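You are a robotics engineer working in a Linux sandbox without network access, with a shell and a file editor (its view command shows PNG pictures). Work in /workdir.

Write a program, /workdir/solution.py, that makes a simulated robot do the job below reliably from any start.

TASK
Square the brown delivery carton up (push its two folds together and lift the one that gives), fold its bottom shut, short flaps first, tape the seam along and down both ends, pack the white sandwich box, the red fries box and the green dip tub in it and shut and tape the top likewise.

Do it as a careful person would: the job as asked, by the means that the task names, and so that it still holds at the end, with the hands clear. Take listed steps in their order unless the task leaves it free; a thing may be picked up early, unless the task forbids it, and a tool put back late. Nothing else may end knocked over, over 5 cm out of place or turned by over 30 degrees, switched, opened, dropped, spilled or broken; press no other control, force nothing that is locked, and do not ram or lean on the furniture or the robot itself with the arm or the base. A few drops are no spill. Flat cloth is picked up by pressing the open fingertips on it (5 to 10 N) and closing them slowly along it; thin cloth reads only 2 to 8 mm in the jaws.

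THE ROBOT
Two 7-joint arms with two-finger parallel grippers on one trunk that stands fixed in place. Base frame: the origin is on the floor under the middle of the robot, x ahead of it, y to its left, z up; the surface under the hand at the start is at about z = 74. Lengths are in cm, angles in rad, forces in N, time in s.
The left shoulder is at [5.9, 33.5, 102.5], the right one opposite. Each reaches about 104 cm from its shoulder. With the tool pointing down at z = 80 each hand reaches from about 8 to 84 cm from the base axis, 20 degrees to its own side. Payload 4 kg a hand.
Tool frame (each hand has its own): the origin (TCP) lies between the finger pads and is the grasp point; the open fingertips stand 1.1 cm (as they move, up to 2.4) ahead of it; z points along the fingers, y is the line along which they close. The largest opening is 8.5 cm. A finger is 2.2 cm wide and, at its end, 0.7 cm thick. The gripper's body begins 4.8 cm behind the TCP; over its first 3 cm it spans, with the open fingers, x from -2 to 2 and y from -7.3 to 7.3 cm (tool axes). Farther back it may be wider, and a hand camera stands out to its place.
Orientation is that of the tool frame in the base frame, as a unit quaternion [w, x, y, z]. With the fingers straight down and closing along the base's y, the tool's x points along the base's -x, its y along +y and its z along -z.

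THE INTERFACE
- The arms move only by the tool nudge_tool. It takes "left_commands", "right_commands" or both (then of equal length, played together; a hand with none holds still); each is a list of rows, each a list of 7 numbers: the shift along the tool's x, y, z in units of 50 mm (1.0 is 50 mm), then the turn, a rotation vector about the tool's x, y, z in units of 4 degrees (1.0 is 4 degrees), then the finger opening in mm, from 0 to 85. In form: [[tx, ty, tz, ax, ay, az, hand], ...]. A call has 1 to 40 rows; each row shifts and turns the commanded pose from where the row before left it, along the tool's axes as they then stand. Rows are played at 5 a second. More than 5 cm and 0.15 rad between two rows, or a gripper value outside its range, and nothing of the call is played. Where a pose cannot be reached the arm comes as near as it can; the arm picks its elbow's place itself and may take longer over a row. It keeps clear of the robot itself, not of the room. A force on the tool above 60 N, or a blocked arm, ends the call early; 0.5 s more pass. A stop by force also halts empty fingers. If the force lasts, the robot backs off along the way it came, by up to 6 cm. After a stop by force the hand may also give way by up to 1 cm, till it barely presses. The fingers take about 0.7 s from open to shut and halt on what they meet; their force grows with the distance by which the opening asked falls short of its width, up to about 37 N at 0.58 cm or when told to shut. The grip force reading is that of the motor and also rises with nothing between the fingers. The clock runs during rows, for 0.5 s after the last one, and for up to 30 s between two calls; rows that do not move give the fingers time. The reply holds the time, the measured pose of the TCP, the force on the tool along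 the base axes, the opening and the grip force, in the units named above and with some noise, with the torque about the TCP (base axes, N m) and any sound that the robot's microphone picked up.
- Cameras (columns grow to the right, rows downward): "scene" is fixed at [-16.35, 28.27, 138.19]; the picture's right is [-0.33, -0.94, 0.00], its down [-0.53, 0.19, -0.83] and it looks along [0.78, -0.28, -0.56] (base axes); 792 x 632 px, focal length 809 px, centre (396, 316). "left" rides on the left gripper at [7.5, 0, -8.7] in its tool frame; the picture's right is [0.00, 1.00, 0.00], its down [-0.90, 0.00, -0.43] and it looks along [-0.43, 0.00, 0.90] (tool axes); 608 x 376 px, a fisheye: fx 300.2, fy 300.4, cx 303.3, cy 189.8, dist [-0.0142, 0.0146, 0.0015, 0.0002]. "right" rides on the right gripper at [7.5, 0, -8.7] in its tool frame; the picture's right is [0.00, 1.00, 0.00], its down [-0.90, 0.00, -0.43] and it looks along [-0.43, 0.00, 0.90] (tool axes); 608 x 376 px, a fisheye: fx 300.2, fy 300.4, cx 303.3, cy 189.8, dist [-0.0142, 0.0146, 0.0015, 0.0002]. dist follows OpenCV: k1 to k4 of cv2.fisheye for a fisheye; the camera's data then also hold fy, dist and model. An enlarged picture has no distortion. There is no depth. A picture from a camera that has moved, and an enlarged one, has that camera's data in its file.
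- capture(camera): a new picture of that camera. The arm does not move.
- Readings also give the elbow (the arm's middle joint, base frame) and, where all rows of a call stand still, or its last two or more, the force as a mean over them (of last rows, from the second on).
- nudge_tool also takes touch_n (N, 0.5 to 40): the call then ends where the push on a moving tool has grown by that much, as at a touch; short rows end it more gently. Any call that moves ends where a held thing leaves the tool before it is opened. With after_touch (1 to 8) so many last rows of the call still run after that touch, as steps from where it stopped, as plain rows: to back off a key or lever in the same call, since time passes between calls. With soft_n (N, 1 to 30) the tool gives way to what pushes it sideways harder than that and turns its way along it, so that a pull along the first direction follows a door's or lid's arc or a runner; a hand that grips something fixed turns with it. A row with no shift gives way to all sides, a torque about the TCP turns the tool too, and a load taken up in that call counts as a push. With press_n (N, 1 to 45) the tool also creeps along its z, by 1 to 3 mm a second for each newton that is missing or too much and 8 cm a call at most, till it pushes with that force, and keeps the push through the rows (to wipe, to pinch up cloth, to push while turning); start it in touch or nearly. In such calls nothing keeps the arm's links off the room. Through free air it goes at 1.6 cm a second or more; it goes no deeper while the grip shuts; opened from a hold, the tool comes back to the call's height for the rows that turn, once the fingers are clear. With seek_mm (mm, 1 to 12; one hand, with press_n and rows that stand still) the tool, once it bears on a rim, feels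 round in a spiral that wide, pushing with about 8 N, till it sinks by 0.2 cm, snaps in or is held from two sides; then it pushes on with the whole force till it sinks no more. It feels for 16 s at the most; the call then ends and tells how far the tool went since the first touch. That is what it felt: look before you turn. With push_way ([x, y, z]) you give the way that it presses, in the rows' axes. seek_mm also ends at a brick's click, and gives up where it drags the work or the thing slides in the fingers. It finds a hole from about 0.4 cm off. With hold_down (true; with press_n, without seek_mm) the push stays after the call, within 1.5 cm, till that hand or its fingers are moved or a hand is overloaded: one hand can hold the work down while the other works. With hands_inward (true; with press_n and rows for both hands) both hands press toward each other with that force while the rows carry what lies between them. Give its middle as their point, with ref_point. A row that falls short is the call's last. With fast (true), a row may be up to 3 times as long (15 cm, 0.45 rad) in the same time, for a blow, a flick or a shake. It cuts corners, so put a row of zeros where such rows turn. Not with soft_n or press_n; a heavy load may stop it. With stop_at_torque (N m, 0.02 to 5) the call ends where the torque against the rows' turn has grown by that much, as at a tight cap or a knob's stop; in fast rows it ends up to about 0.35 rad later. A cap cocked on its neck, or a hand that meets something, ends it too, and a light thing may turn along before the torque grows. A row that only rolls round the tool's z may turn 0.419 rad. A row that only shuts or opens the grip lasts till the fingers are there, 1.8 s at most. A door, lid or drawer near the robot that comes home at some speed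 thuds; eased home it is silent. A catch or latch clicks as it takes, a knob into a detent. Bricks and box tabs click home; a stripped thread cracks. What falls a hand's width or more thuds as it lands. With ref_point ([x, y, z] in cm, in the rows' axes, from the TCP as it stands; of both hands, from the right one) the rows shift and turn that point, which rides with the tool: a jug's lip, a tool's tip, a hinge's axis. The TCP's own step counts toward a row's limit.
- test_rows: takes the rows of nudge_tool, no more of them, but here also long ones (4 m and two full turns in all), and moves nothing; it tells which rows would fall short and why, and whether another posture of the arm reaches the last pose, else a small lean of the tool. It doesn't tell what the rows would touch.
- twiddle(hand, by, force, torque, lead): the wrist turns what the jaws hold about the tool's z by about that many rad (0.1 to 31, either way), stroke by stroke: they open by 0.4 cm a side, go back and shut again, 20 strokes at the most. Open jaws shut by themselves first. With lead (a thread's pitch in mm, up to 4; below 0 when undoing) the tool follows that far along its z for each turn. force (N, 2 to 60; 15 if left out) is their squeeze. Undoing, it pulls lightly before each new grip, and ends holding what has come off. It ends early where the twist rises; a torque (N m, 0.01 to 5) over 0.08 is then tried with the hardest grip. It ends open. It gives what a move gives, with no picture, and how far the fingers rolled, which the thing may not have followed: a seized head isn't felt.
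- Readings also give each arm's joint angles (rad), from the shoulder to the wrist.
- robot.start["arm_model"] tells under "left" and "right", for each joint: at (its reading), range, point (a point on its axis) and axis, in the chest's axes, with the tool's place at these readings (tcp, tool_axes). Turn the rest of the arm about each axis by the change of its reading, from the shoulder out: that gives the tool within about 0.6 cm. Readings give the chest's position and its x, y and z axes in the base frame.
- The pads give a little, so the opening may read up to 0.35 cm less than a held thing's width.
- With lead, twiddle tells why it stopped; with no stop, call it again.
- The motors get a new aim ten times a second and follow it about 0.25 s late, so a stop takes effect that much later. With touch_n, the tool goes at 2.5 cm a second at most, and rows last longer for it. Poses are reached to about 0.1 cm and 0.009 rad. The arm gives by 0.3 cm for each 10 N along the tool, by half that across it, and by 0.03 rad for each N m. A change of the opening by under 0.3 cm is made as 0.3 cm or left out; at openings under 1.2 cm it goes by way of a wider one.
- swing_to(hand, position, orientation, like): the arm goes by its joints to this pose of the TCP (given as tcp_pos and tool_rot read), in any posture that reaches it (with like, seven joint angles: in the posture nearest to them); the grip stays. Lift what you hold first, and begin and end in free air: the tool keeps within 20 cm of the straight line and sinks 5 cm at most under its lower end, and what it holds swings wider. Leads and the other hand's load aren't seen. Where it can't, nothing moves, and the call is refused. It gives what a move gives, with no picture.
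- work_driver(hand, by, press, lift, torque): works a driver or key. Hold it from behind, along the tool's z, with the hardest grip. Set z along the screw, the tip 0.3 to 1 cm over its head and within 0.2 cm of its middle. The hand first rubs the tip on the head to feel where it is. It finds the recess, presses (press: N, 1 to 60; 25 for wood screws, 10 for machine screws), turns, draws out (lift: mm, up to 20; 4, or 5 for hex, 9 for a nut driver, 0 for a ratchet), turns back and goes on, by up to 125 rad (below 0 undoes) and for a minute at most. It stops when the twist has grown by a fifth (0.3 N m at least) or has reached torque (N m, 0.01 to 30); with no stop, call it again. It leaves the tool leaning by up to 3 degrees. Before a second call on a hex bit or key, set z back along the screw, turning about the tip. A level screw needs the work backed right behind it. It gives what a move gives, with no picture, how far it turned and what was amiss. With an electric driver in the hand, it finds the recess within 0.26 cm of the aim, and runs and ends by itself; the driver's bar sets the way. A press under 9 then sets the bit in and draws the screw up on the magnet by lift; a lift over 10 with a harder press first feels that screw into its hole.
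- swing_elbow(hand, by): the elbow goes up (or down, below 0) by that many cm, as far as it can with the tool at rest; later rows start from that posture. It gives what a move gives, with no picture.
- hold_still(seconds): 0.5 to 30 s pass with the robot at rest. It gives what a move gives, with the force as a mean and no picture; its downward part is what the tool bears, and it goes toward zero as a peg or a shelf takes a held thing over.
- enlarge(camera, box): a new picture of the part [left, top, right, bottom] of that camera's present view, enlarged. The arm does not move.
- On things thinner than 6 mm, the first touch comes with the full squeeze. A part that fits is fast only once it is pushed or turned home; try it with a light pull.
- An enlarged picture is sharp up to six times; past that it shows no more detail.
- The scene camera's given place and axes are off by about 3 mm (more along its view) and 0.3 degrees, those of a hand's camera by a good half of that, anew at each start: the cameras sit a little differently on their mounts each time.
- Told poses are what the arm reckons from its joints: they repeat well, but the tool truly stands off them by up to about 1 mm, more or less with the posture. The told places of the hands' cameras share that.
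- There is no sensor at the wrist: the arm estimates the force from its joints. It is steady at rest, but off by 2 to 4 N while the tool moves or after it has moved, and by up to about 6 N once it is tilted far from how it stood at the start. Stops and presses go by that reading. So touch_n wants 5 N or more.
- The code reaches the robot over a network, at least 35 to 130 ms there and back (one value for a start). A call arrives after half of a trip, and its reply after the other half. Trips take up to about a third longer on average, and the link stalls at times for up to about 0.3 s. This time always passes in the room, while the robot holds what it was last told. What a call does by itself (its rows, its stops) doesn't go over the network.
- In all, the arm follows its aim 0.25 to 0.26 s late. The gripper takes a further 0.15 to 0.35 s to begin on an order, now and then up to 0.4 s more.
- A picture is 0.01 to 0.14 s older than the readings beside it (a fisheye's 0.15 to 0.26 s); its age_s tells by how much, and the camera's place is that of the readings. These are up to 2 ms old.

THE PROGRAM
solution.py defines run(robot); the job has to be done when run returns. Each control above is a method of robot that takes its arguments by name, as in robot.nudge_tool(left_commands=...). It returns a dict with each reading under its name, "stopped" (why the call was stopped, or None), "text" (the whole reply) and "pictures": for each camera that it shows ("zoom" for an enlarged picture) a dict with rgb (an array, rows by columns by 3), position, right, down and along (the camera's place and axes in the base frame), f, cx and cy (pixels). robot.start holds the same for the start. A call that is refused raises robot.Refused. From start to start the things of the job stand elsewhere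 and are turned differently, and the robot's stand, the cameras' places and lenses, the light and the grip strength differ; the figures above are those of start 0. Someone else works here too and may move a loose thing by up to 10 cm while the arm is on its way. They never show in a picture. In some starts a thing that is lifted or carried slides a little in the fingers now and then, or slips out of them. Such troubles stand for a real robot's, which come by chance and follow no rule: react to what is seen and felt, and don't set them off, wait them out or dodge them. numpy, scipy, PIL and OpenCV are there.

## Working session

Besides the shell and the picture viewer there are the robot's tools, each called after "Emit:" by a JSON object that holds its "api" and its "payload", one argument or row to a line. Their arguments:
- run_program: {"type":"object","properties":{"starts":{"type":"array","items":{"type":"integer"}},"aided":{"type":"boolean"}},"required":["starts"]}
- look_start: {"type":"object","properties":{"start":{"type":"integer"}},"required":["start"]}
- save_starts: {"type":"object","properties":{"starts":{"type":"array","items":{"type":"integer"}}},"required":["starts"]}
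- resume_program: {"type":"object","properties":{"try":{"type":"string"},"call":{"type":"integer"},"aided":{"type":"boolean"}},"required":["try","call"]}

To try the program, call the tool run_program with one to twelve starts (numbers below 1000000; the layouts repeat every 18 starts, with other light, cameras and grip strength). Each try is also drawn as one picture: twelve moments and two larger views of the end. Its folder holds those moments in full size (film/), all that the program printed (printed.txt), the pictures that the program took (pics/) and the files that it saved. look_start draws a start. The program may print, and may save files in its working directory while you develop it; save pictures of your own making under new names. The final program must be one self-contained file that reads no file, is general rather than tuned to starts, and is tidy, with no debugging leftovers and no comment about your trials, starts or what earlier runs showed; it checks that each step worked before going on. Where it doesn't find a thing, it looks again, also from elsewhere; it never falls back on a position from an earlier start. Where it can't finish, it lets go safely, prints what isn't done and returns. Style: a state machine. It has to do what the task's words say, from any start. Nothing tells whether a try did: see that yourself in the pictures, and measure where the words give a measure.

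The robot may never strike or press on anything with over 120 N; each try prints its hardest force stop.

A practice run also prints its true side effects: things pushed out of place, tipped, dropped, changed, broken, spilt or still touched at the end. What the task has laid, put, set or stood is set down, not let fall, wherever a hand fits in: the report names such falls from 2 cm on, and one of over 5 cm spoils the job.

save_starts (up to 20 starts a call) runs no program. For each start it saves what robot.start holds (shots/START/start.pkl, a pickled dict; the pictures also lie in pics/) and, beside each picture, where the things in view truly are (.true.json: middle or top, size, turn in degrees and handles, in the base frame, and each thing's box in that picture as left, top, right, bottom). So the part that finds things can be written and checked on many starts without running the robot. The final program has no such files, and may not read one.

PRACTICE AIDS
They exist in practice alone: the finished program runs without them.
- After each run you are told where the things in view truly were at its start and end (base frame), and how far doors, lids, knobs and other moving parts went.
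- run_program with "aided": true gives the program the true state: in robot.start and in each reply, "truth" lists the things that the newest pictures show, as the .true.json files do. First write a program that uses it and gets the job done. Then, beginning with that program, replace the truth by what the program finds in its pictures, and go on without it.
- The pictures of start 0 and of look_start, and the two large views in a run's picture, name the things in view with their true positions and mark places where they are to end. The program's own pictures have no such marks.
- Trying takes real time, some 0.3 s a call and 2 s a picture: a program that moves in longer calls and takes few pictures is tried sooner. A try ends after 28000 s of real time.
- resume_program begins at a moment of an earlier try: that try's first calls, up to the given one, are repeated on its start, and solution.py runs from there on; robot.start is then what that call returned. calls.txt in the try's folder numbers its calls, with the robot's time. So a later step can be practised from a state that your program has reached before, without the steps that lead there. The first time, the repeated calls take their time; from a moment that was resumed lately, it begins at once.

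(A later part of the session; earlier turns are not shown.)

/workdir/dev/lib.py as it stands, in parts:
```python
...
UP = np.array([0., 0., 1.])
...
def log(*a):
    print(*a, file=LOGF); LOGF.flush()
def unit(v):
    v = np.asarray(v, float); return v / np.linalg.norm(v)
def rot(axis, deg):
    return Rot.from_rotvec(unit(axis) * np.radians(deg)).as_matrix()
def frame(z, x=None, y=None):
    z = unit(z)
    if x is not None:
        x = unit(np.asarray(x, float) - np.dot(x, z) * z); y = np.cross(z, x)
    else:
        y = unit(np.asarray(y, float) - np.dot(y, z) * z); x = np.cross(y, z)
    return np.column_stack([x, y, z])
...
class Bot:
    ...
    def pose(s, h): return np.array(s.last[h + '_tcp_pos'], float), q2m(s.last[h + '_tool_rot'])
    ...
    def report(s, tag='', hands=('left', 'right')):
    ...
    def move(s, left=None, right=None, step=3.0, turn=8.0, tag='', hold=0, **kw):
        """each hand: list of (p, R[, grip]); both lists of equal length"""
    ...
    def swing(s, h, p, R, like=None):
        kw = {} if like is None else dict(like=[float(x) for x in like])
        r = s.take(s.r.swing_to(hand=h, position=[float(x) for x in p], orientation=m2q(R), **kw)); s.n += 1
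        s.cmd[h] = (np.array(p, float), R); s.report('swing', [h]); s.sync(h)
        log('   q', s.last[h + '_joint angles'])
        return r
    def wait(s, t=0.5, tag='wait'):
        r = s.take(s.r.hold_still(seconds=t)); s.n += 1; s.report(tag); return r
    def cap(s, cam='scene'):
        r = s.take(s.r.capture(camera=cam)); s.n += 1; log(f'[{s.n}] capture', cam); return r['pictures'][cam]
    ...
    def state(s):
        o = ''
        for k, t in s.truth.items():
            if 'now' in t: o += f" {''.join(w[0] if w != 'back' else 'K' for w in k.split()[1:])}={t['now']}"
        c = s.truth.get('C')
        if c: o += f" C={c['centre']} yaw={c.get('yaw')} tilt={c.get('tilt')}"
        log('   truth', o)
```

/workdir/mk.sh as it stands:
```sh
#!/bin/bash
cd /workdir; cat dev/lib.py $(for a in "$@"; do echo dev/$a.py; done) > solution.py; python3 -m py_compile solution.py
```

Emit:
{"api": "run_program", "payload": {
  "starts": [4],
  "aided": true
}}

```text
start 4: the program crashed; ended at 2 s after 2 calls; force stops 0; side effects: none; picture: runs/003_start4/film.png
truly, at the start (base frame, cm): brown delivery carton middle [60.8, -13.4, 74.2], turned -45.0 degrees; white sandwich box middle [53.7, 12.1, 77.3], turned -58.0 degrees; brown delivery carton inside top [57.7, -16.6, 82.8], turned -45.0 degrees; red fries box middle [45.5, 7.3, 77.2], turned -63.0 degrees; green dip tub middle [37.7, 2.8, 77.1], turned -60.0 degrees; black order board middle [45.9, 7.6, 74.6], turned -60.0 degrees; brown delivery carton left top flap middle [64.7, -4.6, 74.9], turned to 0.0 degrees (shut 90.0, open 0.0); brown delivery carton left wall middle [58.3, -11.0, 74.9], turned to 2.0 degrees (shut 90.0, open 0.0); brown delivery carton left bottom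 flap middle [52.0, -17.3, 74.9], turned to 0.0 degrees (shut 90.0, open 0.0); brown delivery carton front bottom flap middle [54.2, -20.1, 74.2], turned to 0.0 degrees (shut 90.0, open 0.0); brown delivery carton front top flap middle [67.4, -6.8, 74.2], turned to 0.0 degrees (shut 90.0, open 0.0); brown delivery carton back bottom flap middle [66.2, -32.1, 75.2], turned to 0.0 degrees (shut 90.0, open 0.0); brown delivery carton right bottom flap middle [68.9, -34.3, 74.5], turned to -0.0 degrees (shut 90.0, open 0.0); brown delivery carton back wall middle [72.8, -25.5, 75.2], turned to 178.0 degrees (shut 90.0, open 0.0); brown delivery carton right wall middle [75.3, -28.0, 74.5], turned to 2.0 degrees (shut 90.0, open 0.0); carton leaflet middle [93.0, 6.7, 87.3], turned -45.0 degrees
truly, at the end (base frame, cm): brown delivery carton middle [60.8, -13.4, 74.2], turned -45.0 degrees; white sandwich box middle [53.7, 12.1, 77.3], turned -58.0 degrees; brown delivery carton inside top [57.7, -16.6, 82.8], turned -45.0 degrees; red fries box middle [45.5, 7.3, 77.2], turned -63.0 degrees; green dip tub middle [37.7, 2.8, 77.1], turned -60.0 degrees; brown delivery carton left wall middle [58.3, -11.0, 74.9], turned to 2.0 degrees (shut 90.0, open 0.0); black order board middle [45.9, 7.6, 74.6], turned -60.0 degrees; brown delivery carton left bottom flap middle [52.0, -17.3, 74.9], turned to 0.0 degrees (shut 90.0, open 0.0); brown delivery carton left top flap middle [64.7, -4.6, 74.9], turned to 0.0 degrees (shut 90.0, open 0.0); brown delivery carton front bottom flap middle [54.2, -20.1, 74.2], turned to 0.0 degrees (shut 90.0, open 0.0); brown delivery carton front top flap middle [67.4, -6.8, 74.2], turned to 0.0 degrees (shut 90.0, open 0.0); brown delivery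 carton back bottom flap middle [66.2, -32.1, 75.2], turned to 0.0 degrees (shut 90.0, open 0.0); brown delivery carton right bottom flap middle [68.9, -34.3, 74.5], turned to -0.0 degrees (shut 90.0, open 0.0); brown delivery carton back wall middle [72.8, -25.5, 75.2], turned to 178.0 degrees (shut 90.0, open 0.0); brown delivery carton back top flap middle [79.5, -18.8, 75.2], turned to 0.0 degrees (shut 90.0, open 0.0); brown delivery carton right wall middle [75.3, -28.0, 74.5], turned to 2.0 degrees (shut 90.0, open 0.0)
truly, parts that move: brown delivery carton left top flap turns from 90 (shut) to 0 (open) degrees: 0 at the start, 0 to 0 on the way, 0 at the end; brown delivery carton left wall turns from 90 (shut) to 0 (open) degrees: 2 at the start, 2 to 2 on the way, 2 at the end; brown delivery carton left bottom flap turns from 90 (shut) to 0 (open) degrees: 0 at the start, 0 to 0 on the way, 0 at the end; brown delivery carton front bottom flap turns from 90 (shut) to 0 (open) degrees: 0 at the start, 0 to 0 on the way, 0 at the end; brown delivery carton front top flap turns from 90 (shut) to 0 (open) degrees: 0 at the start, 0 to 0 on the way, 0 at the end; brown delivery carton back bottom flap turns from 90 (shut) to 0 (open) degrees: 0 at the start, 0 to 0 on the way, 0 at the end; brown delivery carton right bottom flap turns from 90 (shut) to 0 (open) degrees: -0 at the start, -0 to -0 on the way, -0 at the end; brown delivery carton back wall turns from 90 (shut) to 0 (open) degrees: 178 at the start, 178 to 178 on the way, 178 at the end
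Traceback (most recent call last):
  File "solution.py", line 120, in run
    b.swing('right', P(32, 0, 25), Rr)
    ~~~~~~~^^^^^^^^^^^^^^^^^^^^^^^^^^^
  File "solution.py", line 94, in swing
    r = s.take(s.r.swing_to(hand=h, position=[float(x) for x in p], orientation=m2q(R), **kw)); s.n += 1
               ~~~~~~~~~~~~^^^^^^^^^^^^^^^^^^^^^^^^^^^^^^^^^^^^^^^^^^^^^^^^^^^^^^^^^^^^^^^^^^
Refused: it found no way there; nothing moved
```

```bash
cd /workdir; cat runs/003_start4/log.txt; ls runs/003_start4; cat >> dev/lib.py <<'EOF'

def axis_rot(a, t):
    K = np.array([[0, -a[2], a[1]], [a[2], 0, -a[0]], [-a[1], a[0], 0]])
    return np.eye(3) + np.sin(t) * K + (1 - np.cos(t)) * K @ K
def rotvec(R):
    w = np.array([R[2, 1] - R[1, 2], R[0, 2] - R[2, 0], R[1, 0] - R[0, 1]]) / 2
    s, c = np.linalg.norm(w), (np.trace(R) - 1) / 2
    if s < 1e-3 and c < 0: return Rot.from_matrix(R).as_rotvec()
    return w * (np.arctan2(s, c) / s if s > 1e-9 else 1.)
class Kin:
    def __init__(s, start, h):
        m = start['arm_model'][h]
        C = np.array(start['chest axes']).T; c = np.array(start['chest position'])
        s.at = np.array(m['at']); s.lim = np.array(m['range'])
        s.pt = np.array(m['point']) @ C.T + c
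        s.ax = np.array([unit(C @ a) for a in m['axis']])
        s.tcp = C @ m['tcp'] + c
        U, _, V = np.linalg.svd(C @ np.array(m['tool_axes']).T); s.R = U @ V
    def fk(s, q):
        R = np.eye(3); t = np.zeros(3); P = []; A = []
        for p, a, d in zip(s.pt, s.ax, q - s.at):
            P.append(R @ p + t); A.append(R @ a)
            Q = axis_rot(a, d); t = t + R @ (p - Q @ p); R = R @ Q
        return R @ s.tcp + t, R @ s.R, np.array(P), np.array(A)
    def ik(s, p, R, q, iters=60, margin=0.05):
        q = np.array(q, float)
        for _ in range(iters):
            p0, R0, P, A = s.fk(q)
            e = np.r_[(p - p0) / 30, rotvec(R @ R0.T)]
            if np.linalg.norm(e) < 1e-3: break
            J = np.vstack([np.cross(A, p0 - P).T / 30, A.T])
            free = np.ones(7)
            for _ in range(2):
                Jf = J * free
                dq = Jf.T @ np.linalg.solve(Jf @ Jf.T + 2e-3 * np.eye(6), e)
                hit = ((q <= s.lim[:, 0] + margin) & (dq < 0)) | ((q >= s.lim[:, 1] - margin) & (dq > 0))
                if not hit.any(): break
                free[hit] = 0
            q = np.clip(q + dq * min(1, .4 / np.abs(dq).max()), s.lim[:, 0] + margin, s.lim[:, 1] - margin)
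        return q, np.linalg.norm(e)
def postures(kin, h, p, R, n=24, seed=0):
    rng = np.random.default_rng(seed); out = []
    for i in range(n):
        q0 = np.array([rng.uniform(-1.2, 1.2), rng.uniform(.3, 1.3), rng.uniform(-1.5, 1.5), rng.uniform(.8, 2), rng.uniform(-1.5, 1.5), rng.uniform(-1.5, 1.5), rng.uniform(-2.5, 2.5)])
        q, e = kin.ik(p, R, q0)
        if e < 3e-3:
            P = kin.fk(q)[2]
            room = np.minimum(q - kin.lim[:, 0], kin.lim[:, 1] - q)
            out.append((np.minimum(room, .7).sum() + .02 * min(P[3][2] - 74, 55), q, P[3]))
    return sorted(out, key=lambda o: -o[0])
EOF
cat > dev/k1.py <<'EOF'
import pickle
st=pickle.load(open('shots/4/start.pkl','rb'))
for h in ('left','right'):
    k=Kin(st,h)
    print(k.fk(np.zeros(7)))
k=Kin(st,'right')
print(k.fk(np.array([-0.724, 0.642, -1.457, 1.564, 0.639, 1.508, 2.389]))[:2])
for s in range(18):
    st=pickle.load(open(f'shots/{s}/start.pkl','rb'))
    print(s,np.array(st['left_joint angles']),np.array(st['right_joint angles']))
t=time.time()
for o in postures(k,'right',np.array([60,-20,90.]),frame(-UP,x=[1,0,0]))[:8]: print(o)
print(time.time()-t)
EOF
cat dev/lib.py dev/k1.py > tmp/t.py; python3 tmp/t.py
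```

```text
[0.106, 0.654, -0.651, 1.271, 0.389, 1.34, 2.4] [-0.724, 0.642, -1.457, 1.564, 0.639, 1.508, 2.389]
[1] t=2.3 swing | l p[50.18 -2.86 98.99] e[-0.01 -0.07 -0.01] a0.1 F[-0.8  0.3  1.5] M[ 0.   -0.13 -0.16] w8.51
   q [0.333, 0.789, -0.803, 1.065, 0.538, 1.482, 2.909]
calls.txt
film
film.png
log.txt
pics
printed.txt
solution.py
(array([  6.  ,  32.85, 206.94]), array([[-1., -0., -0.],
       [ 0., -1., -0.],
       [-0., -0.,  1.]]), array([[  6.01,  32.99,  89.65],
       [  6.01,  33.52, 102.49],
       [  6.01,  34.16, 123.53],
       [  6.01,  33.53, 144.56],
       [  6.  ,  32.89, 165.41],
       [  6.01,  32.87, 175.99],
       [  6.  ,  32.85, 192.73]]), array([[ 0.,  0., -1.],
       [ 0.,  1.,  0.],
       [-0.,  0.,  1.],
       [ 0.,  1., -0.],
       [-0., -0.,  1.],
       [ 0.,  1.,  0.],
       [-0., -0.,  1.]]))
(array([  6.  , -32.88, 206.96]), array([[-1., -0.,  0.],
       [ 0., -1., -0.],
       [ 0., -0.,  1.]]), array([[  5.99, -33.01,  89.65],
       [  5.99, -33.55, 102.49],
       [  5.99, -34.18, 123.53],
       [  5.99, -33.55, 144.57],
       [  5.99, -32.91, 165.41],
       [  5.99, -32.88, 176.01],
       [  6.  , -32.88, 192.75]]), array([[ 0.,  0.,  1.],
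       [ 0.,  1.,  0.],
       [ 0.,  0., -1.],
       [ 0.,  1.,  0.],
       [ 0.,  0., -1.],
       [ 0.,  1., -0.],
       [-0.,  0., -1.]]))
(array([ 46.34, -28.36, 104.03]), array([[-1.,  0.,  0.],
       [ 0.,  1., -0.],
       [-0., -0., -1.]]))
0 [-0.26  0.28 -0.5   1.54  0.14  1.35  2.89] [-0.05  0.54 -0.68  1.34  0.34  1.37  2.52]
1 [-0.07  0.54 -0.7   1.35  0.34  1.38  2.52] [-0.53  0.58 -1.21  1.5   0.54  1.44  2.44]
2 [ 0.24  0.51  0.68  1.38 -0.31  1.37 -2.7 ] [-0.02  0.35 -0.7   1.45  0.23  1.42  2.46]
3 [ 0.5   0.42  0.91  1.5  -0.33  1.39 -2.71] [ 0.35  0.41 -0.33  1.37  0.13  1.39  2.46]
4 [ 0.11  0.65 -0.65  1.27  0.39  1.34  2.4 ] [-0.72  0.64 -1.46  1.56  0.64  1.51  2.39]
5 [ 0.02  0.36 -0.66  1.44  0.22  1.42  2.46] [-0.61  0.57 -1.14  1.51  0.52  1.4   2.58]
6 [-0.03  0.51 -0.59  1.39  0.28  1.33  2.57] [-0.5   0.54 -1.14  1.48  0.49  1.44  2.48]
7 [-0.15  0.55 -0.76  1.46  0.39  1.29  2.5 ] [-0.44  0.52 -0.99  1.57  0.45  1.3   2.53]
8 [-0.43  0.43 -0.92  1.5   0.35  1.38  2.63] [-0.28  0.51 -0.82  1.53  0.38  1.27  2.55]
9 [-0.37  0.42  0.39  1.4  -0.16  1.35 -2.38] [-0.65  0.53 -1.32  1.43  0.52  1.57  2.5 ]
10 [-0.04  0.33 -0.69  1.45  0.21  1.44  2.49] [-0.55  0.29 -1.14  1.56  0.27  1.46  2.53]
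11 [-0.12  0.52 -0.74  1.34  0.34  1.41  2.54] [-0.41  0.53 -1.07  1.41  0.46  1.47  2.5 ]
12 [-0.26  0.5  -0.82  1.48  0.37  1.32  2.55] [-0.79  0.69 -1.53  1.63  0.69  1.5   2.35]
13 [-0.06  0.55 -0.72  1.31  0.36  1.42  2.5 ] [ 0.65  0.6   1.14  1.52 -0.55  1.38 -2.62]
14 [-0.17  0.52 -0.82  1.32  0.37  1.46  2.52] [ 0.41  0.56  0.9   1.35 -0.43  1.43 -2.67]
15 [-0.01  0.52 -0.58  1.39  0.29  1.32  2.56] [-0.52  0.53 -1.2   1.39  0.49  1.55  2.5 ]
16 [-0.07  0.53 -0.7   1.32  0.34  1.41  2.52] [-0.71  0.69 -1.48  1.59  0.69  1.49  2.34]
17 [ 0.14  0.58 -0.51  1.26  0.28  1.37  2.5 ] [-0.51  0.58 -1.17  1.53  0.54  1.38  2.44]
(np.float64(6.0), array([-0.19,  0.87, -0.87,  1.29,  0.66,  1.27, -0.7 ]), array([ 37.21, -39.7 , 129.92]))
(np.float64(6.0), array([ 0.58,  0.76,  0.66,  1.33, -0.47,  1.2 ,  0.11]), array([ 30.92, -17.4 , 132.6 ]))
(np.float64(6.0), array([ 0.62,  0.79,  0.74,  1.33, -0.53,  1.22,  0.15]), array([ 30.81, -16.06, 131.96]))
(np.float64(6.0), array([ 0.55,  0.75,  0.6 ,  1.33, -0.43,  1.19,  0.08]), array([ 31.01, -18.37, 133.  ]))
(np.float64(6.0), array([ 0.01,  0.75, -0.43,  1.3 ,  0.32,  1.16, -0.46]), array([ 34.48, -33.42, 133.47]))
(np.float64(6.0), array([ 0.41,  0.71,  0.32,  1.32, -0.23,  1.14, -0.07]), array([ 31.6 , -22.54, 134.2 ]))
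(np.float64(6.0), array([ 0.57,  0.76,  0.64,  1.33, -0.46,  1.2 ,  0.1 ]), array([ 30.94, -17.71, 132.73]))
(np.float64(6.0), array([-0.  ,  0.75, -0.45,  1.3 ,  0.33,  1.16, -0.47]), array([ 34.57, -33.66, 133.38]))
0.09743976593017578
```

```bash
cd /workdir; cat > dev/exp1.py <<'EOF'
def run(robot):
    b = Bot(robot)
    c = b.truth['C']; O = np.array(c['centre']); O[2] = 74.
    a = np.radians(c['yaw']); u = np.array([np.cos(a), np.sin(a), 0]); v = np.cross(UP, u)
    P = lambda x, y, z: O + x * u + y * v + z * UP
    Rl = frame(-UP, x=-u); Rr = rot(u, 30) @ frame(-UP, x=u)
    log(Rr)
    b.swing('left', P(-15, 0, 25), Rl)
    b.swing('right', P(32, 0, 20), Rr)
    log(list(b.last.keys()), b.last['pictures'].keys())
    b.move(left=(P(-15, 0, 5), Rl, 60), right=(P(32, -1, 5), Rr, 0))
    log(list(b.last.keys()), b.last['pictures'].keys())
    b.cap('left'); b.cap('right')
    b.move(left=(P(-15, 0, 0), Rl), step=0.3, touch_n=6)
    b.move(right=(P(32, -1, 0), Rr), step=0.3, touch_n=6)
    zl = b.pose('left')[0][2] - 74; zr = b.pose('right')[0][2] - 74
    b.move(left=(P(-15, 0, zl + .3), Rl), right=(P(32, -1, zr + .3), Rr))
    b.move(left=(P(-13.4, 0, zl + .3), Rl), right=(P(30.6, -1, zr + .3), Rr), step=.5)
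    b.cap(); b.state()
    for x in (30.3, 30.0, 29.7, 29.4):
        b.move(right=(P(x, -1, zr + .3), Rr), step=.5); b.report(); b.state()
    b.cap(); b.state()
    for t in (10, 15, 20, 30, 45, 60, 75, 90):
        th = np.radians(t)
        b.move(right=(P(12 + 16.6 * np.cos(th) + 1.0, -1, zr + 17 * np.sin(th) - 2.0 * min(1, t / 30)), Rr), step=.7, tag=str(t)); b.report()
        if t in (20, 45, 90): b.cap()
        b.state()
    b.move(right=(P(18, -1, 17), Rr), step=.7)
    b.cap(); b.state()
    b.wait(3); b.cap(); b.state()
EOF
./mk.sh exp1
```

```text
(no output)
```

Emit:
{"api": "run_program", "payload": {
  "starts": [4],
  "aided": true
}}

```text
start 4: the program ran to its end; ended at 48 s after 30 calls; force stops 0; side effects: none; picture: runs/004_start4/film.png
truly, at the start (base frame, cm): brown delivery carton middle [60.8, -13.4, 74.2], turned -45.0 degrees; white sandwich box middle [53.7, 12.1, 77.3], turned -58.0 degrees; brown delivery carton inside top [57.7, -16.6, 82.8], turned -45.0 degrees; red fries box middle [45.5, 7.3, 77.2], turned -63.0 degrees; green dip tub middle [37.7, 2.8, 77.1], turned -60.0 degrees; black order board middle [45.9, 7.6, 74.6], turned -60.0 degrees; brown delivery carton left top flap middle [64.7, -4.6, 74.9], turned to 0.0 degrees (shut 90.0, open 0.0); brown delivery carton left wall middle [58.3, -11.0, 74.9], turned to 2.0 degrees (shut 90.0, open 0.0); brown delivery carton left bottom flap middle [52.0, -17.3, 74.9], turned to 0.0 degrees (shut 90.0, open 0.0); brown delivery carton front bottom flap middle [54.2, -20.1, 74.2], turned to 0.0 degrees (shut 90.0, open 0.0); brown delivery carton front top flap middle [67.4, -6.8, 74.2], turned to 0.0 degrees (shut 90.0, open 0.0); brown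 delivery carton back bottom flap middle [66.2, -32.1, 75.2], turned to 0.0 degrees (shut 90.0, open 0.0); brown delivery carton right bottom flap middle [68.9, -34.3, 74.5], turned to -0.0 degrees (shut 90.0, open 0.0); brown delivery carton back wall middle [72.8, -25.5, 75.2], turned to 178.0 degrees (shut 90.0, open 0.0); brown delivery carton right wall middle [75.3, -28.0, 74.5], turned to 2.0 degrees (shut 90.0, open 0.0); carton leaflet middle [93.0, 6.7, 87.3], turned -45.0 degrees
truly, at the end (base frame, cm): brown delivery carton middle [59.0, -11.1, 74.2], turned -44.0 degrees; white sandwich box middle [52.6, 13.4, 77.3], turned -57.0 degrees; red fries box middle [44.4, 8.5, 77.2], turned -62.0 degrees; green dip tub middle [36.8, 3.9, 77.1], turned -59.0 degrees; brown delivery carton left wall middle [56.5, -8.6, 74.9], turned to 2.4 degrees (shut 90.0, open 0.0); black order board middle [44.8, 8.9, 74.6], turned -59.0 degrees; brown delivery carton left bottom flap middle [50.2, -15.1, 74.9], turned to 0.0 degrees (shut 90.0, open 0.0); brown delivery carton left top flap middle [62.8, -2.2, 74.9], turned to 0.3 degrees (shut 90.0, open 0.0); brown delivery carton back wall middle [71.2, -22.9, 75.3], turned to 177.6 degrees (shut 90.0, open 0.0); brown delivery carton right wall middle [73.8, -25.4, 74.5], turned to 2.4 degrees (shut 90.0, open 0.0); brown delivery carton front bottom flap middle [52.5, -17.8, 74.2], turned to -0.0 degrees (shut 90.0, open 0.0); brown delivery carton front top flap middle [65.6, -4.3, 74.2], turned to 0.1 degrees (shut 90.0, open 0.0); brown delivery carton back bottom flap middle [64.7, -29.6, 75.3], turned to 0.1 degrees (shut 90.0, open 0.0); brown delivery carton right bottom flap middle [67.5, -31.8, 74.6],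 turned to 0.3 degrees (shut 90.0, open 0.0); brown delivery carton back top flap middle [77.8, -16.2, 75.3], turned to 0.0 degrees (shut 90.0, open 0.0); brown delivery carton right top flap middle [80.0, -18.9, 74.5], turned to -0.0 degrees (shut 90.0, open 0.0)
truly, parts that move: brown delivery carton left top flap turns from 90 (shut) to 0 (open) degrees: 0 at the start, 0 to 1.5 on the way, 0.3 at the end; brown delivery carton left wall turns from 90 (shut) to 0 (open) degrees: 2 at the start, 2 to 21 on the way, 2.4 at the end; brown delivery carton left bottom flap turns from 90 (shut) to 0 (open) degrees: 0 at the start, 0 to 0 on the way, 0 at the end; brown delivery carton front bottom flap turns from 90 (shut) to 0 (open) degrees: 0 at the start, 0 to 0 on the way, -0 at the end; brown delivery carton front top flap turns from 90 (shut) to 0 (open) degrees: 0 at the start, -0.4 to 0.1 on the way, 0.1 at the end; brown delivery carton back bottom flap turns from 90 (shut) to 0 (open) degrees: 0 at the start, 0 to 0.1 on the way, 0.1 at the end; brown delivery carton right bottom flap turns from 90 (shut) to 0 (open) degrees: -0 at the start, -0.1 to 0.3 on the way, 0.3 at the end; brown delivery carton back wall turns from 90 (shut) to 0 (open) degrees: 178 at the start, 159 to 178 on the way, 177.6 at the end
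```

```bash
cd /workdir; cut -c1-260 $(ls -d runs/* | tail -1)/log.txt; ls $(ls -d runs/* | tail -1)/pics | grep png | tr '\n' ' '
```

```text
[[ 0.71 -0.61  0.35]
 [-0.71 -0.61  0.35]
 [ 0.   -0.5  -0.87]]
[1] t=2.2 swing | l p[50.17 -2.81 98.99] e[-0.02 -0.02 -0.01] a0.1 F[-1.1 -0.5  1. ] M[ 0.12 -0.21 -0.24] w8.51
   q [0.328, 0.787, -0.805, 1.07, 0.536, 1.477, 2.909]
[2] t=11.1 swing | r p[ 83.47 -36.01  93.98] e[ 0.04  0.02 -0.02] a0.3 F[-1.9  0.1  1.3] M[-0.14 -0.06  0.22] w8.51
   q [-0.176, 1.054, 0.115, 0.595, -0.564, 1.243, -0.447]
['stopped', 'text', 'time_s', 'left_tcp_pos', 'left_tool_rot', 'left_ft_force', 'left_moment', 'left_width', 'left_finger_force', 'left_joint angles', 'left_elbow', 'right_tcp_pos', 'right_tool_rot', 'right_ft_force', 'right_moment', 'right_width', 'right_fing
[3] t=13.5  | l p[50.25 -2.72 78.97] e[ 0.06  0.07 -0.03] a0.3 F[-0.9  0.5  0.5] M[ 0.01 -0.11  0.  ] w6.05 | r p[ 82.57 -36.64  78.97] e[-0.15  0.09 -0.03] a0.3 F[-1.6  1.1  1. ] M[-0.14 -0.05  0.  ] w0.0
['stopped', 'text', 'time_s', 'left_tcp_pos', 'left_tool_rot', 'left_ft_force', 'left_moment', 'left_width', 'left_finger_force', 'left_joint angles', 'left_elbow', 'right_tcp_pos', 'right_tool_rot', 'right_ft_force', 'right_moment', 'right_width', 'right_fing
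[4] capture left
[5] capture right
[6] t=16.9  | l p[50.22 -2.75 75.87] e[0.03 0.04 1.87] a0.3 F[0.2 0.5 1.9] M[ 0.03 -0.05 -0.04] w6.05 STOP stopped in row 14 (left hand): the force on the tool changed by as much as was asked; the commanded pose now lies on the row's line, as far along as the 
   + ["stopped in row 14 (left hand): the force on the tool changed by as much as was asked; the commanded pose now lies on the row's line, as far along as the tool got"]
[7] t=20.0  | r p[ 82.66 -36.7   76.29] e[-0.06  0.03  2.29] a0.3 F[-2.5  0.3  1.8] M[-0.01 -0.03  0.2 ] w0.0 STOP stopped in row 12 (right hand): the force on the tool changed by as much as was asked; the commanded pose now lies on the row's line, as far alon
   + ["stopped in row 12 (right hand): the force on the tool changed by as much as was asked; the commanded pose now lies on the row's line, as far along as the tool got"]
[8] t=20.8  | l p[50.23 -2.75 76.21] e[0.04 0.04 0.03] a0.3 F[0.2 0.5 0.6] M[ 0.06 -0.03 -0.02] w6.05 | r p[ 82.73 -36.81  76.62] e[ 0.01 -0.08  0.03] a0.3 F[-2.1 -0.5  0.4] M[ 0.15 -0.05  0.24] w0.0
[9] t=22.1  | l p[51.3  -3.96 76.21] e[-0.02 -0.04  0.03] a0.3 F[-0.5  0.6  1. ] M[ 0.09 -0.01 -0.11] w6.05 | r p[ 81.74 -35.77  76.59] e[ 0.01 -0.03  0.  ] a0.3 F[ 0.1 -0.3  1.4] M[0.06 0.24 0.37] w0.0
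[10] capture scene
   truth  ltf=0.0 lw=2.0 lbf=0.0 fbf=0.0 ftf=0.0 Kbf=0.0 rbf=-0.0 Kw=178.0 rw=2.0 Ktf=0.0 rtf=-0.0 C=[60.8, -13.4, 74.2] yaw=-45.0 tilt=0
[11] t=23.0  | r p[ 81.5  -35.55  76.53] e[-0.02 -0.02 -0.06] a0.3 F[-1.4 -0.2  0.8] M[0.12 0.05 0.26] w0.0
[11] t=23.0  | l p[51.32 -3.93 76.18] e[-0.   -0.01  0.  ] a0.3 F[-0.3  0.6  1.1] M[ 0.06 -0.01 -0.15] w6.05 | r p[ 81.5  -35.55  76.53] e[-0.02 -0.02 -0.06] a0.3 F[-1.4 -0.2  0.8] M[0.12 0.05 0.26] w0.0
   truth  ltf=0.0 lw=2.0 lbf=0.0 fbf=0.0 ftf=0.0 Kbf=0.0 rbf=-0.0 Kw=178.0 rw=2.0 Ktf=0.0 rtf=-0.0 C=[60.8, -13.4, 74.2] yaw=-45.0 tilt=0
[12] t=23.8  | r p[ 81.32 -35.38  76.54] e[ 0.01 -0.06 -0.05] a0.3 F[-0.1 -0.8  0.6] M[0.08 0.12 0.27] w0.0
[12] t=23.8  | l p[51.33 -3.94 76.19] e[ 0.01 -0.02  0.01] a0.3 F[-0.4  0.7  0.9] M[ 0.05 -0.01 -0.14] w6.05 | r p[ 81.32 -35.38  76.54] e[ 0.01 -0.06 -0.05] a0.3 F[-0.1 -0.8  0.6] M[0.08 0.12 0.27] w0.0
   truth  ltf=0.0 lw=2.0 lbf=0.0 fbf=0.0 ftf=0.0 Kbf=0.0 rbf=-0.0 Kw=178.0 rw=2.0 Ktf=0.0 rtf=-0.0 C=[60.7, -13.4, 74.2] yaw=-45.0 tilt=0
[13] t=24.6  | r p[ 81.09 -35.19  76.55] e[-0.   -0.08 -0.04] a0.2 F[ 0.5 -1.   0.2] M[0.03 0.09 0.24] w0.0
[13] t=24.6  | l p[51.3  -3.91 76.18] e[-0.02  0.01  0.  ] a0.1 F[-1.1  1.6  1.3] M[-0.02 -0.03 -0.13] w6.05 | r p[ 81.09 -35.19  76.55] e[-0.   -0.08 -0.04] a0.2 F[ 0.5 -1.   0.2] M[0.03 0.09 0.24] w0.0
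   truth  ltf=0.0 lw=2.0 lbf=0.0 fbf=0.0 ftf=0.0 Kbf=0.0 rbf=-0.0 Kw=178.0 rw=2.0 Ktf=0.0 rtf=-0.0 C=[60.5, -13.2, 74.2] yaw=-45.0 tilt=0
[14] t=25.3  | r p[ 80.99 -35.12  76.58] e[ 0.11 -0.22 -0.01] a0.3 F[ 2.  -2.   0.4] M[-0.02  0.15  0.17] w0.0
[14] t=25.3  | l p[51.26 -3.85 76.17] e[-0.06  0.07 -0.01] a0.3 F[-3.2  2.9  2.2] M[ 0.11  0.02 -0.03] w6.05 | r p[ 80.99 -35.12  76.58] e[ 0.11 -0.22 -0.01] a0.3 F[ 2.  -2.   0.4] M[-0.02  0.15  0.17] w0.0
   truth  ltf=0.0 lw=2.0 lbf=0.0 fbf=0.0 ftf=0.0 Kbf=0.0 rbf=-0.0 Kw=178.0 rw=2.0 Ktf=0.0 rtf=-0.0 C=[60.5, -13.1, 74.2] yaw=-45.0 tilt=0
[15] capture scene
   truth  ltf=0.0 lw=2.0 lbf=0.0 fbf=0.0 ftf=0.0 Kbf=0.0 rbf=-0.0 Kw=178.0 rw=2.0 Ktf=0.0 rtf=-0.0 C=[60.5, -13.1, 74.2] yaw=-45.0 tilt=0
[16] t=26.6 10 | r p[ 80.94 -35.1   78.61] e[ 0.1  -0.24  0.03] a0.3 F[ 1.2 -0.9 -1.3] M[-0.09  0.11  0.15] w0.0
[16] t=26.6  | l p[51.25 -3.85 76.17] e[-0.07  0.07 -0.01] a0.3 F[-3.2  3.2  1.9] M[ 0.07 -0.01 -0.06] w6.05 | r p[ 80.94 -35.1   78.61] e[ 0.1  -0.24  0.03] a0.3 F[ 1.2 -0.9 -1.3] M[-0.09  0.11  0.15] w0.0
   truth  ltf=0.0 lw=2.0 lbf=0.0 fbf=0.0 ftf=0.0 Kbf=0.0 rbf=-0.0 Kw=178.0 rw=2.0 Ktf=0.0 rtf=-0.0 C=[60.5, -13.1, 74.8] yaw=-45.0 tilt=3
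[17] t=27.6 15 | r p[ 80.76 -35.06  79.81] e[ 0.14 -0.42  0.12] a0.5 F[ 3.5 -5.   0.2] M[0.24 0.07 0.24] w0.0
[17] t=27.6  | l p[51.22 -3.83 76.17] e[-0.1   0.09 -0.01] a0.4 F[-4.   4.   2.8] M[ 0.06 -0.03 -0.08] w6.05 | r p[ 80.76 -35.06  79.81] e[ 0.14 -0.42  0.12] a0.5 F[ 3.5 -5.   0.2] M[0.24 0.07 0.24] w0.0
   truth  ltf=0.0 lw=2.0 lbf=0.0 fbf=0.0 ftf=0.0 Kbf=0.0 rbf=-0.0 Kw=178.0 rw=2.0 Ktf=0.0 rtf=-0.0 C=[60.4, -13.1, 75.1] yaw=-45.0 tilt=5
[18] t=28.6 20 | r p[ 80.61 -34.94  80.84] e[ 0.29 -0.61  0.07] a0.8 F[ 4.8 -5.7 -0.2] M[ 0.14 -0.16  0.09] w0.0
[18] t=28.6  | l p[51.15 -3.76 76.17] e[-0.17  0.16 -0.01] a0.5 F[-5.5  5.4  3. ] M[ 0.07  0.03 -0.13] w6.05 | r p[ 80.61 -34.94  80.84] e[ 0.29 -0.61  0.07] a0.8 F[ 4.8 -5.7 -0.2] M[ 0.14 -0.16  0.09] w0.0
[19] capture scene
   truth  ltf=0.0 lw=2.0 lbf=0.0 fbf=0.0 ftf=0.0 Kbf=0.0 rbf=-0.0 Kw=178.0 rw=2.0 Ktf=0.0 rtf=-0.0 C=[60.3, -13.0, 75.4] yaw=-45.0 tilt=6
[20] t=30.0 30 | r p[ 80.   -34.65  83.29] e[ 0.55 -1.19  0.5 ] a1.6 F[ 10.4 -10.2   1.6] M[0.   0.01 0.1 ] w0.0
[20] t=30.0  | l p[50.98 -3.6  76.17] e[-0.34  0.32 -0.01] a0.8 F[-9.3  8.3  4.8] M[ 0.13 -0.09 -0.3 ] w6.05 | r p[ 80.   -34.65  83.29] e[ 0.55 -1.19  0.5 ] a1.6 F[ 10.4 -10.2   1.6] M[0.   0.01 0.1 ] w0.0
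   truth  ltf=0.0 lw=2.1 lbf=0.0 fbf=0.0 ftf=0.0 Kbf=0.0 rbf=-0.0 Kw=178.0 rw=2.0 Ktf=0.0 rtf=-0.0 C=[60.0, -12.9, 76.1] yaw=-45.0 tilt=9
[21] t=32.0 45 | r p[ 78.75 -33.78  87.5 ] e[ 1.16 -2.18  1.19] a3.2 F[ 18.6 -18.3   7.9] M[-0.42 -0.35 -0.29] w0.0
[21] t=32.0  | l p[50.62 -3.28 76.14] e[-0.7   0.64 -0.04] a1.6 F[-16.2  15.    9.2] M[ 0.1   0.12 -0.48] w6.08 | r p[ 78.75 -33.78  87.5 ] e[ 1.16 -2.18  1.19] a3.2 F[ 18.6 -18.3   7.9] M[-0.42 -0.35 -0.29] w0.0
[22] capture scene
   truth  ltf=0.0 lw=2.1 lbf=0.0 fbf=0.0 ftf=-0.0 Kbf=0.0 rbf=-0.0 Kw=178.0 rw=2.1 Ktf=0.0 rtf=-0.0 C=[59.4, -12.4, 77.4] yaw=-46.0 tilt=16
[23] t=34.6 60 | r p[ 77.87 -32.6   91.06] e[ 2.72 -3.43  2.05] a6.9 F[-0.7 -1.2  1.3] M[ 0.09 -0.13  0.15] w0.0 STOP stopped in row 7 (right hand): the arm was blocked; the commanded pose is now the measured one
   + ['stops so far: 1', 'stopped in row 7 (right hand): the arm was blocked; the commanded pose is now the measured one']
[23] t=34.6  | l p[50.43 -3.06 76.12] e[-0.89  0.86 -0.06] a1.9 F[-1.7  0.6  3.1] M[ 0.29 -0.16 -0.09] w6.05 | r p[ 77.87 -32.6   91.06] e[0. 0. 0.] a0.0 F[-0.7 -1.2  1.3] M[ 0.09 -0.13  0.15] w0.0 STOP stopped in row 7 (right hand): the arm was blocked; the c
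   truth  ltf=0.0 lw=2.1 lbf=0.0 fbf=-0.0 ftf=-0.0 Kbf=0.0 rbf=-0.0 Kw=177.9 rw=2.1 Ktf=0.0 rtf=-0.0 C=[59.1, -12.0, 78.3] yaw=-45.0 tilt=20
[24] t=38.0 75 | r p[ 76.59 -30.78  93.27] e[ 4.27 -4.44  2.56] a10.6 F[-0.4  0.  -0.2] M[ 0.01 -0.04  0.18] w0.0 STOP stopped in row 12 (right hand): the arm was blocked; the commanded pose is now the measured one
   + ['stops so far: 2', 'stopped in row 12 (right hand): the arm was blocked; the commanded pose is now the measured one']
[24] t=38.0  | l p[49.66 -2.26 76.11] e[-1.66  1.66 -0.07] a3.5 F[-1.9  0.9 -0.5] M[ 0.2  -0.18 -0.06] w6.05 | r p[ 76.59 -30.78  93.27] e[0. 0. 0.] a0.0 F[-0.4  0.  -0.2] M[ 0.01 -0.04  0.18] w0.0 STOP stopped in row 12 (right hand): the arm was blocked; the 
   truth  ltf=0.6 lw=2.1 lbf=0.0 fbf=-0.0 ftf=-0.4 Kbf=0.0 rbf=-0.0 Kw=177.9 rw=2.1 Ktf=0.0 rtf=-0.0 C=[58.2, -10.9, 78.9] yaw=-45.0 tilt=24
[25] t=41.5 90 | r p[ 75.38 -29.27  94.72] e[ 6.09 -5.97  3.43] a13.8 F[-1.6 -1.6  3.4] M[-0.13  0.21  0.31] w0.0 STOP stopped in row 15 (right hand): the arm was blocked (hand on something outside); the commanded pose is now the measured one
   + ['stops so far: 3', 'stopped in row 15 (right hand): the arm was blocked (hand on something outside); the commanded pose is now the measured one']
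[25] t=41.5  | l p[49.06 -1.64 76.1 ] e[-2.26  2.28 -0.08] a4.8 F[0.2 0.2 0.5] M[ 0.1  -0.01  0.08] w6.05 | r p[ 75.38 -29.27  94.72] e[0. 0. 0.] a0.0 F[-1.6 -1.6  3.4] M[-0.13  0.21  0.31] w0.0 STOP stopped in row 15 (right hand): the arm was blocked (hand on
[26] capture scene
   truth  ltf=0.4 lw=3.7 lbf=0.0 fbf=-0.0 ftf=0.1 Kbf=0.0 rbf=-0.1 Kw=176.3 rw=3.7 Ktf=0.0 rtf=-0.1 C=[59.0, -11.1, 74.5] yaw=-44.0 tilt=1
[27] t=44.0  | r p[ 72.67 -26.9   91.  ] e[-0.15 -0.06  0.  ] a0.6 F[-2.3  0.5  0.9] M[ 0.06 -0.14  0.16] w0.0
   + ['stops so far: 3']
[28] capture scene
   truth  ltf=0.3 lw=2.4 lbf=0.0 fbf=-0.0 ftf=0.1 Kbf=0.1 rbf=0.3 Kw=177.6 rw=2.4 Ktf=0.0 rtf=-0.0 C=[59.0, -11.1, 74.2] yaw=-44.0 tilt=0
[29] t=47.7 wait | l p[48.97 -1.63 76.05] e[-2.35  2.29 -0.13] a4.6 F[-0.4 -0.3  0.1] M[ 0.17 -0.12 -0.06] w6.05 | r p[ 72.67 -26.91  91.05] e[-0.15 -0.07  0.05] a0.6 F[-2.5  0.2  0.7] M[ 0.1  -0.19  0.14] w0.0
[30] capture scene
   truth  ltf=0.3 lw=2.4 lbf=0.0 fbf=-0.0 ftf=0.1 Kbf=0.1 rbf=0.3 Kw=177.6 rw=2.4 Ktf=0.0 rtf=-0.0 C=[59.0, -11.1, 74.2] yaw=-44.0 tilt=0
000_left.png 000_right.png 000_scene.png 005_left.png 006_right.png 013_scene.png 018_scene.png 022_scene.png 025_scene.png 030_scene.png 032_scene.png 034_scene.png 
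```

```bash
cd /workdir; cat > mont.py <<'EOF'
#!/usr/bin/env python3
# usage: mont.py run cols scale [crop=l,t,r,b] names...
import sys,glob
from PIL import Image, ImageDraw
run=sorted(glob.glob('runs/*'))[-1] if sys.argv[1]=='last' else glob.glob('runs/'+sys.argv[1]+'*')[0]
cols=int(sys.argv[2]); sc=float(sys.argv[3]); a=sys.argv[4:]; crop=None
if a and a[0].startswith('crop='): crop=[int(x) for x in a[0][5:].split(',')]; a=a[1:]
fs=[]
for n in a: fs+=sorted(glob.glob(f'{run}/pics/{n}*.png')) or sorted(glob.glob(f'{run}/{n}*.png'))
ims=[]
for f in fs:
    im=Image.open(f).convert('RGB')
    if crop and 'scene' in f or crop and 'film' in f: im=im.crop(crop)
    im=im.resize((int(im.width*sc),int(im.height*sc)),Image.LANCZOS)
    ImageDraw.Draw(im).text((4,2),f.split('/')[-1][:-4],fill=(255,255,0),font_size=16); ims.append(im)
w=max(i.width for i in ims); h=max(i.height for i in ims)
W=Image.new('RGB',(w*cols,h*((len(ims)+cols-1)//cols)))
for k,im in enumerate(ims): W.paste(im,(w*(k%cols),h*(k//cols)))
W.save('tmp/m.png'); print(W.size,len(ims))
EOF
chmod +x mont.py; head -20 runs/004_start4/calls.txt; ./mont.py last 3 0.8 005 006 018 022 025 030
```

```text
1 2.2 s swing_to
2 11.1 s swing_to
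3 13.5 s nudge_tool
4 13.5 s capture
5 13.6 s capture
6 16.9 s nudge_tool
7 20.0 s nudge_tool
8 20.8 s nudge_tool
9 22.1 s nudge_tool
10 22.2 s capture
11 23.0 s nudge_tool
12 23.8 s nudge_tool
13 24.6 s nudge_tool
14 25.3 s nudge_tool
15 25.4 s capture
16 26.6 s nudge_tool
17 27.6 s nudge_tool
18 28.6 s nudge_tool
19 28.6 s capture
20 30.0 s nudge_tool
(1899, 1010) 6
```

View /workdir/tmp/m.png

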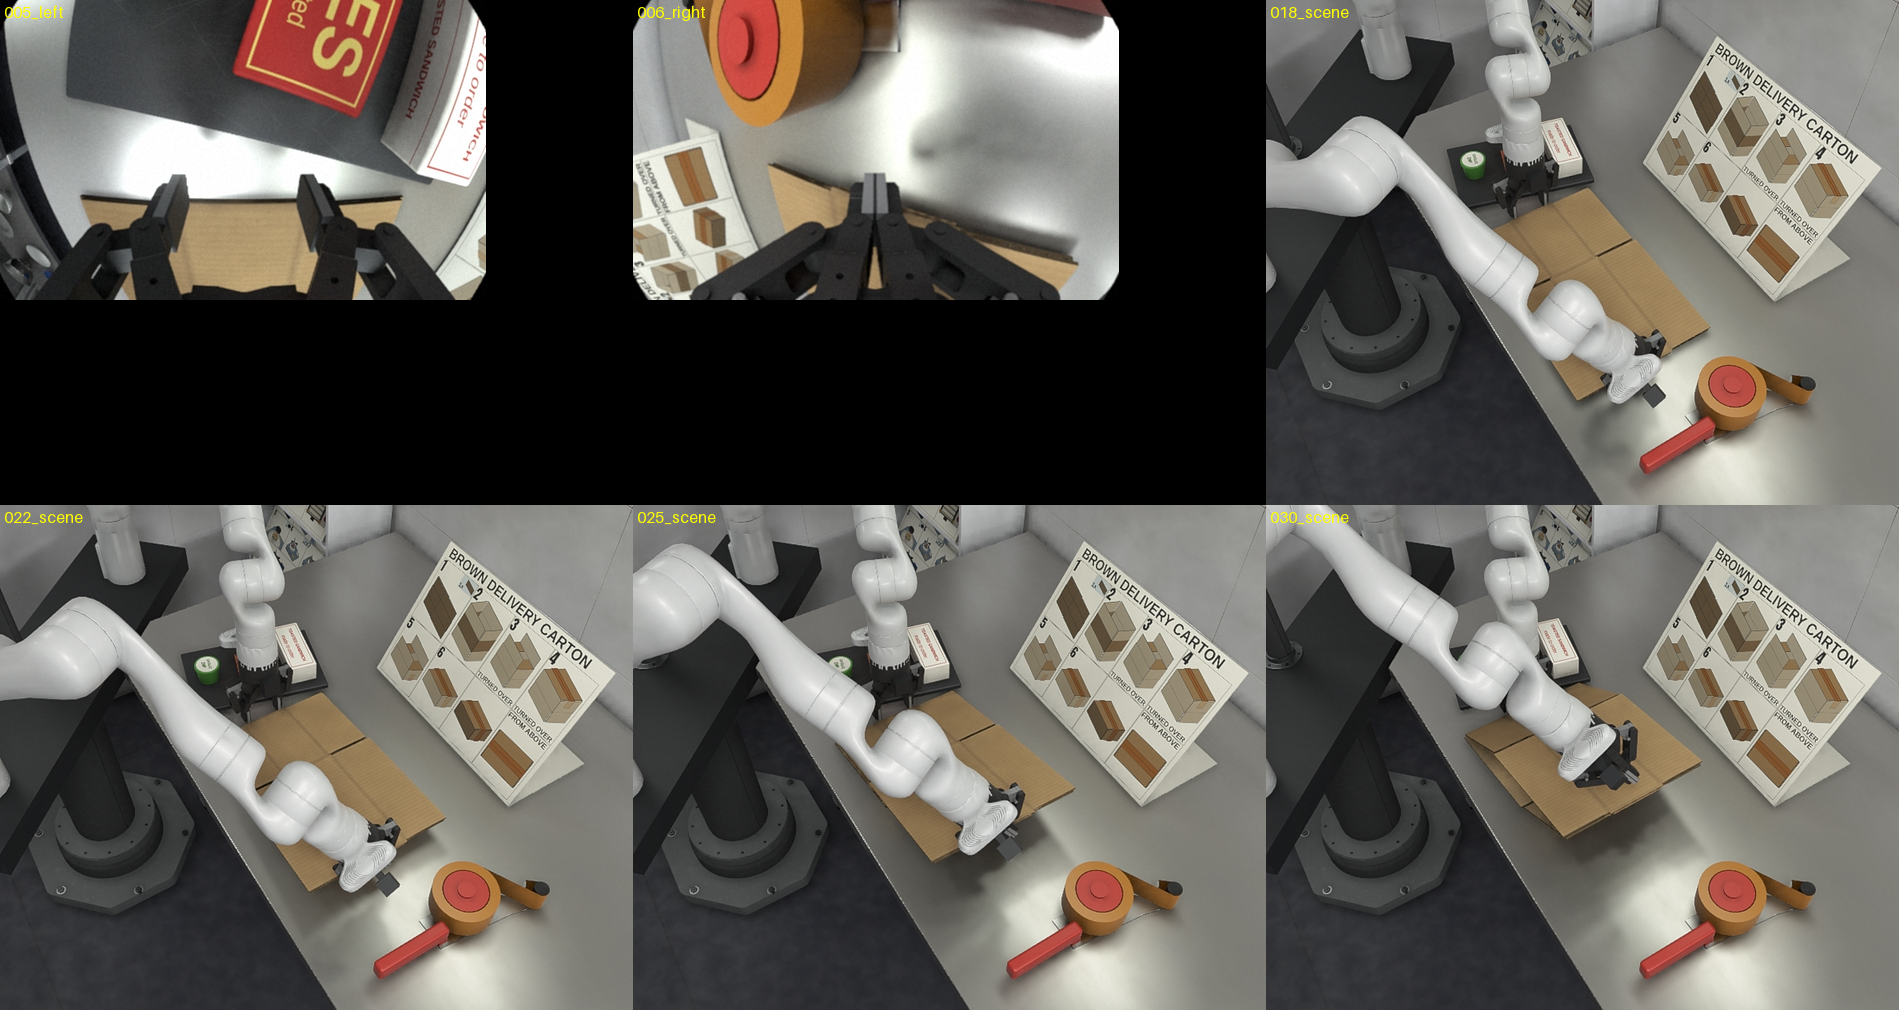

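```bash
cd /workdir; cat >> dev/lib.py <<'EOF'

def project(pic, P):
    d = np.asarray(P, float) - pic['position']
    x, y, z = d @ pic['right'], d @ pic['down'], d @ pic['along']
    if pic.get('model') == 'fisheye':
        r = np.hypot(x, y) + 1e-9; t = np.arctan2(r, z); k = pic['dist']; t2 = t * t
        s = t * (1 + t2 * (k[0] + t2 * (k[1] + t2 * (k[2] + t2 * k[3])))) / r
        px = np.stack([pic['cx'] + pic['f'] * x * s, pic['cy'] + pic['fy'] * y * s], -1)
        px[t > 1.1] = -1e4
        return px
    z = np.where(z > 1e-3, z, 1e-3)
    return np.stack([pic['cx'] + pic['f'] * x / z, pic['cy'] + pic['f'] * y / z], -1)
def ray(pic, px):
    px = np.asarray(px, float)
    x = (px[..., 0] - pic['cx']) / pic['f']; y = (px[..., 1] - pic['cy']) / pic.get('fy', pic['f'])
    z = np.ones_like(x)
    if pic.get('model') == 'fisheye':
        r = np.hypot(x, y) + 1e-9; t = r.copy(); k = pic['dist']
        for _ in range(8):
            t2 = t * t; t = r / (1 + t2 * (k[0] + t2 * (k[1] + t2 * (k[2] + t2 * k[3]))))
        x, y, z = x * np.sin(t) / r, y * np.sin(t) / r, np.cos(t)
    d = x[..., None] * pic['right'] + y[..., None] * pic['down'] + z[..., None] * pic['along']
    return d / np.linalg.norm(d, axis=-1, keepdims=True)
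def hit(pic, px, z):
    d = ray(pic, px); return pic['position'] + d * ((z - pic['position'][2]) / d[..., 2])[..., None]
def rectify(pic, o, a, b, ra, rb, res):
    """picture of the plane o + s a + t b; columns along a, rows along b"""
    s, t = np.meshgrid(np.arange(ra[0], ra[1], res), np.arange(rb[0], rb[1], res))
    px = project(pic, o + s[..., None] * a + t[..., None] * b).astype(np.float32)
    return cv2.remap(np.ascontiguousarray(pic['rgb']), px[..., 0], px[..., 1], cv2.INTER_LINEAR)
EOF
cat > dev/k2.py <<'EOF'
import pickle
from PIL import Image
ims=[]
for s in range(18):
    st=pickle.load(open(f'shots/{s}/start.pkl','rb'))
    # columns: -y, rows: -x
    o=np.array([0,0,75.]);A=np.array([0,-1.,0]);B=np.array([-1.,0,0])
    im=rectify(st['pictures']['scene'],o,A,B,(-50,85),(-115,-15),0.3)
    im2=rectify(st['pictures']['right'],o,A,B,(-50,85),(-115,-15),0.3)
    m=im.sum(2)==0; im[m]=im2[m]
    for x in range(20,120,20): cv2.line(im,(0,int((115-x)/.3)),(450,int((115-x)/.3)),(0,255,255),1)
    for y in range(-80,60,20): cv2.line(im,(int((50-y)/.3),0),(int((50-y)/.3),400),(0,255,255) if y else (255,255,0),1)
    cv2.putText(im,str(s),(5,25),0,.9,(255,0,255),2)
    ims.append(im)
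W=np.vstack([np.hstack((ims+[ims[0]*0]*2)[i:i+4]) for i in range(0,20,4)])
Image.fromarray(W).save('tmp/m.png')
EOF
cat dev/lib.py dev/k2.py > tmp/t.py; python3 tmp/t.py
```

```text
(no output)
```

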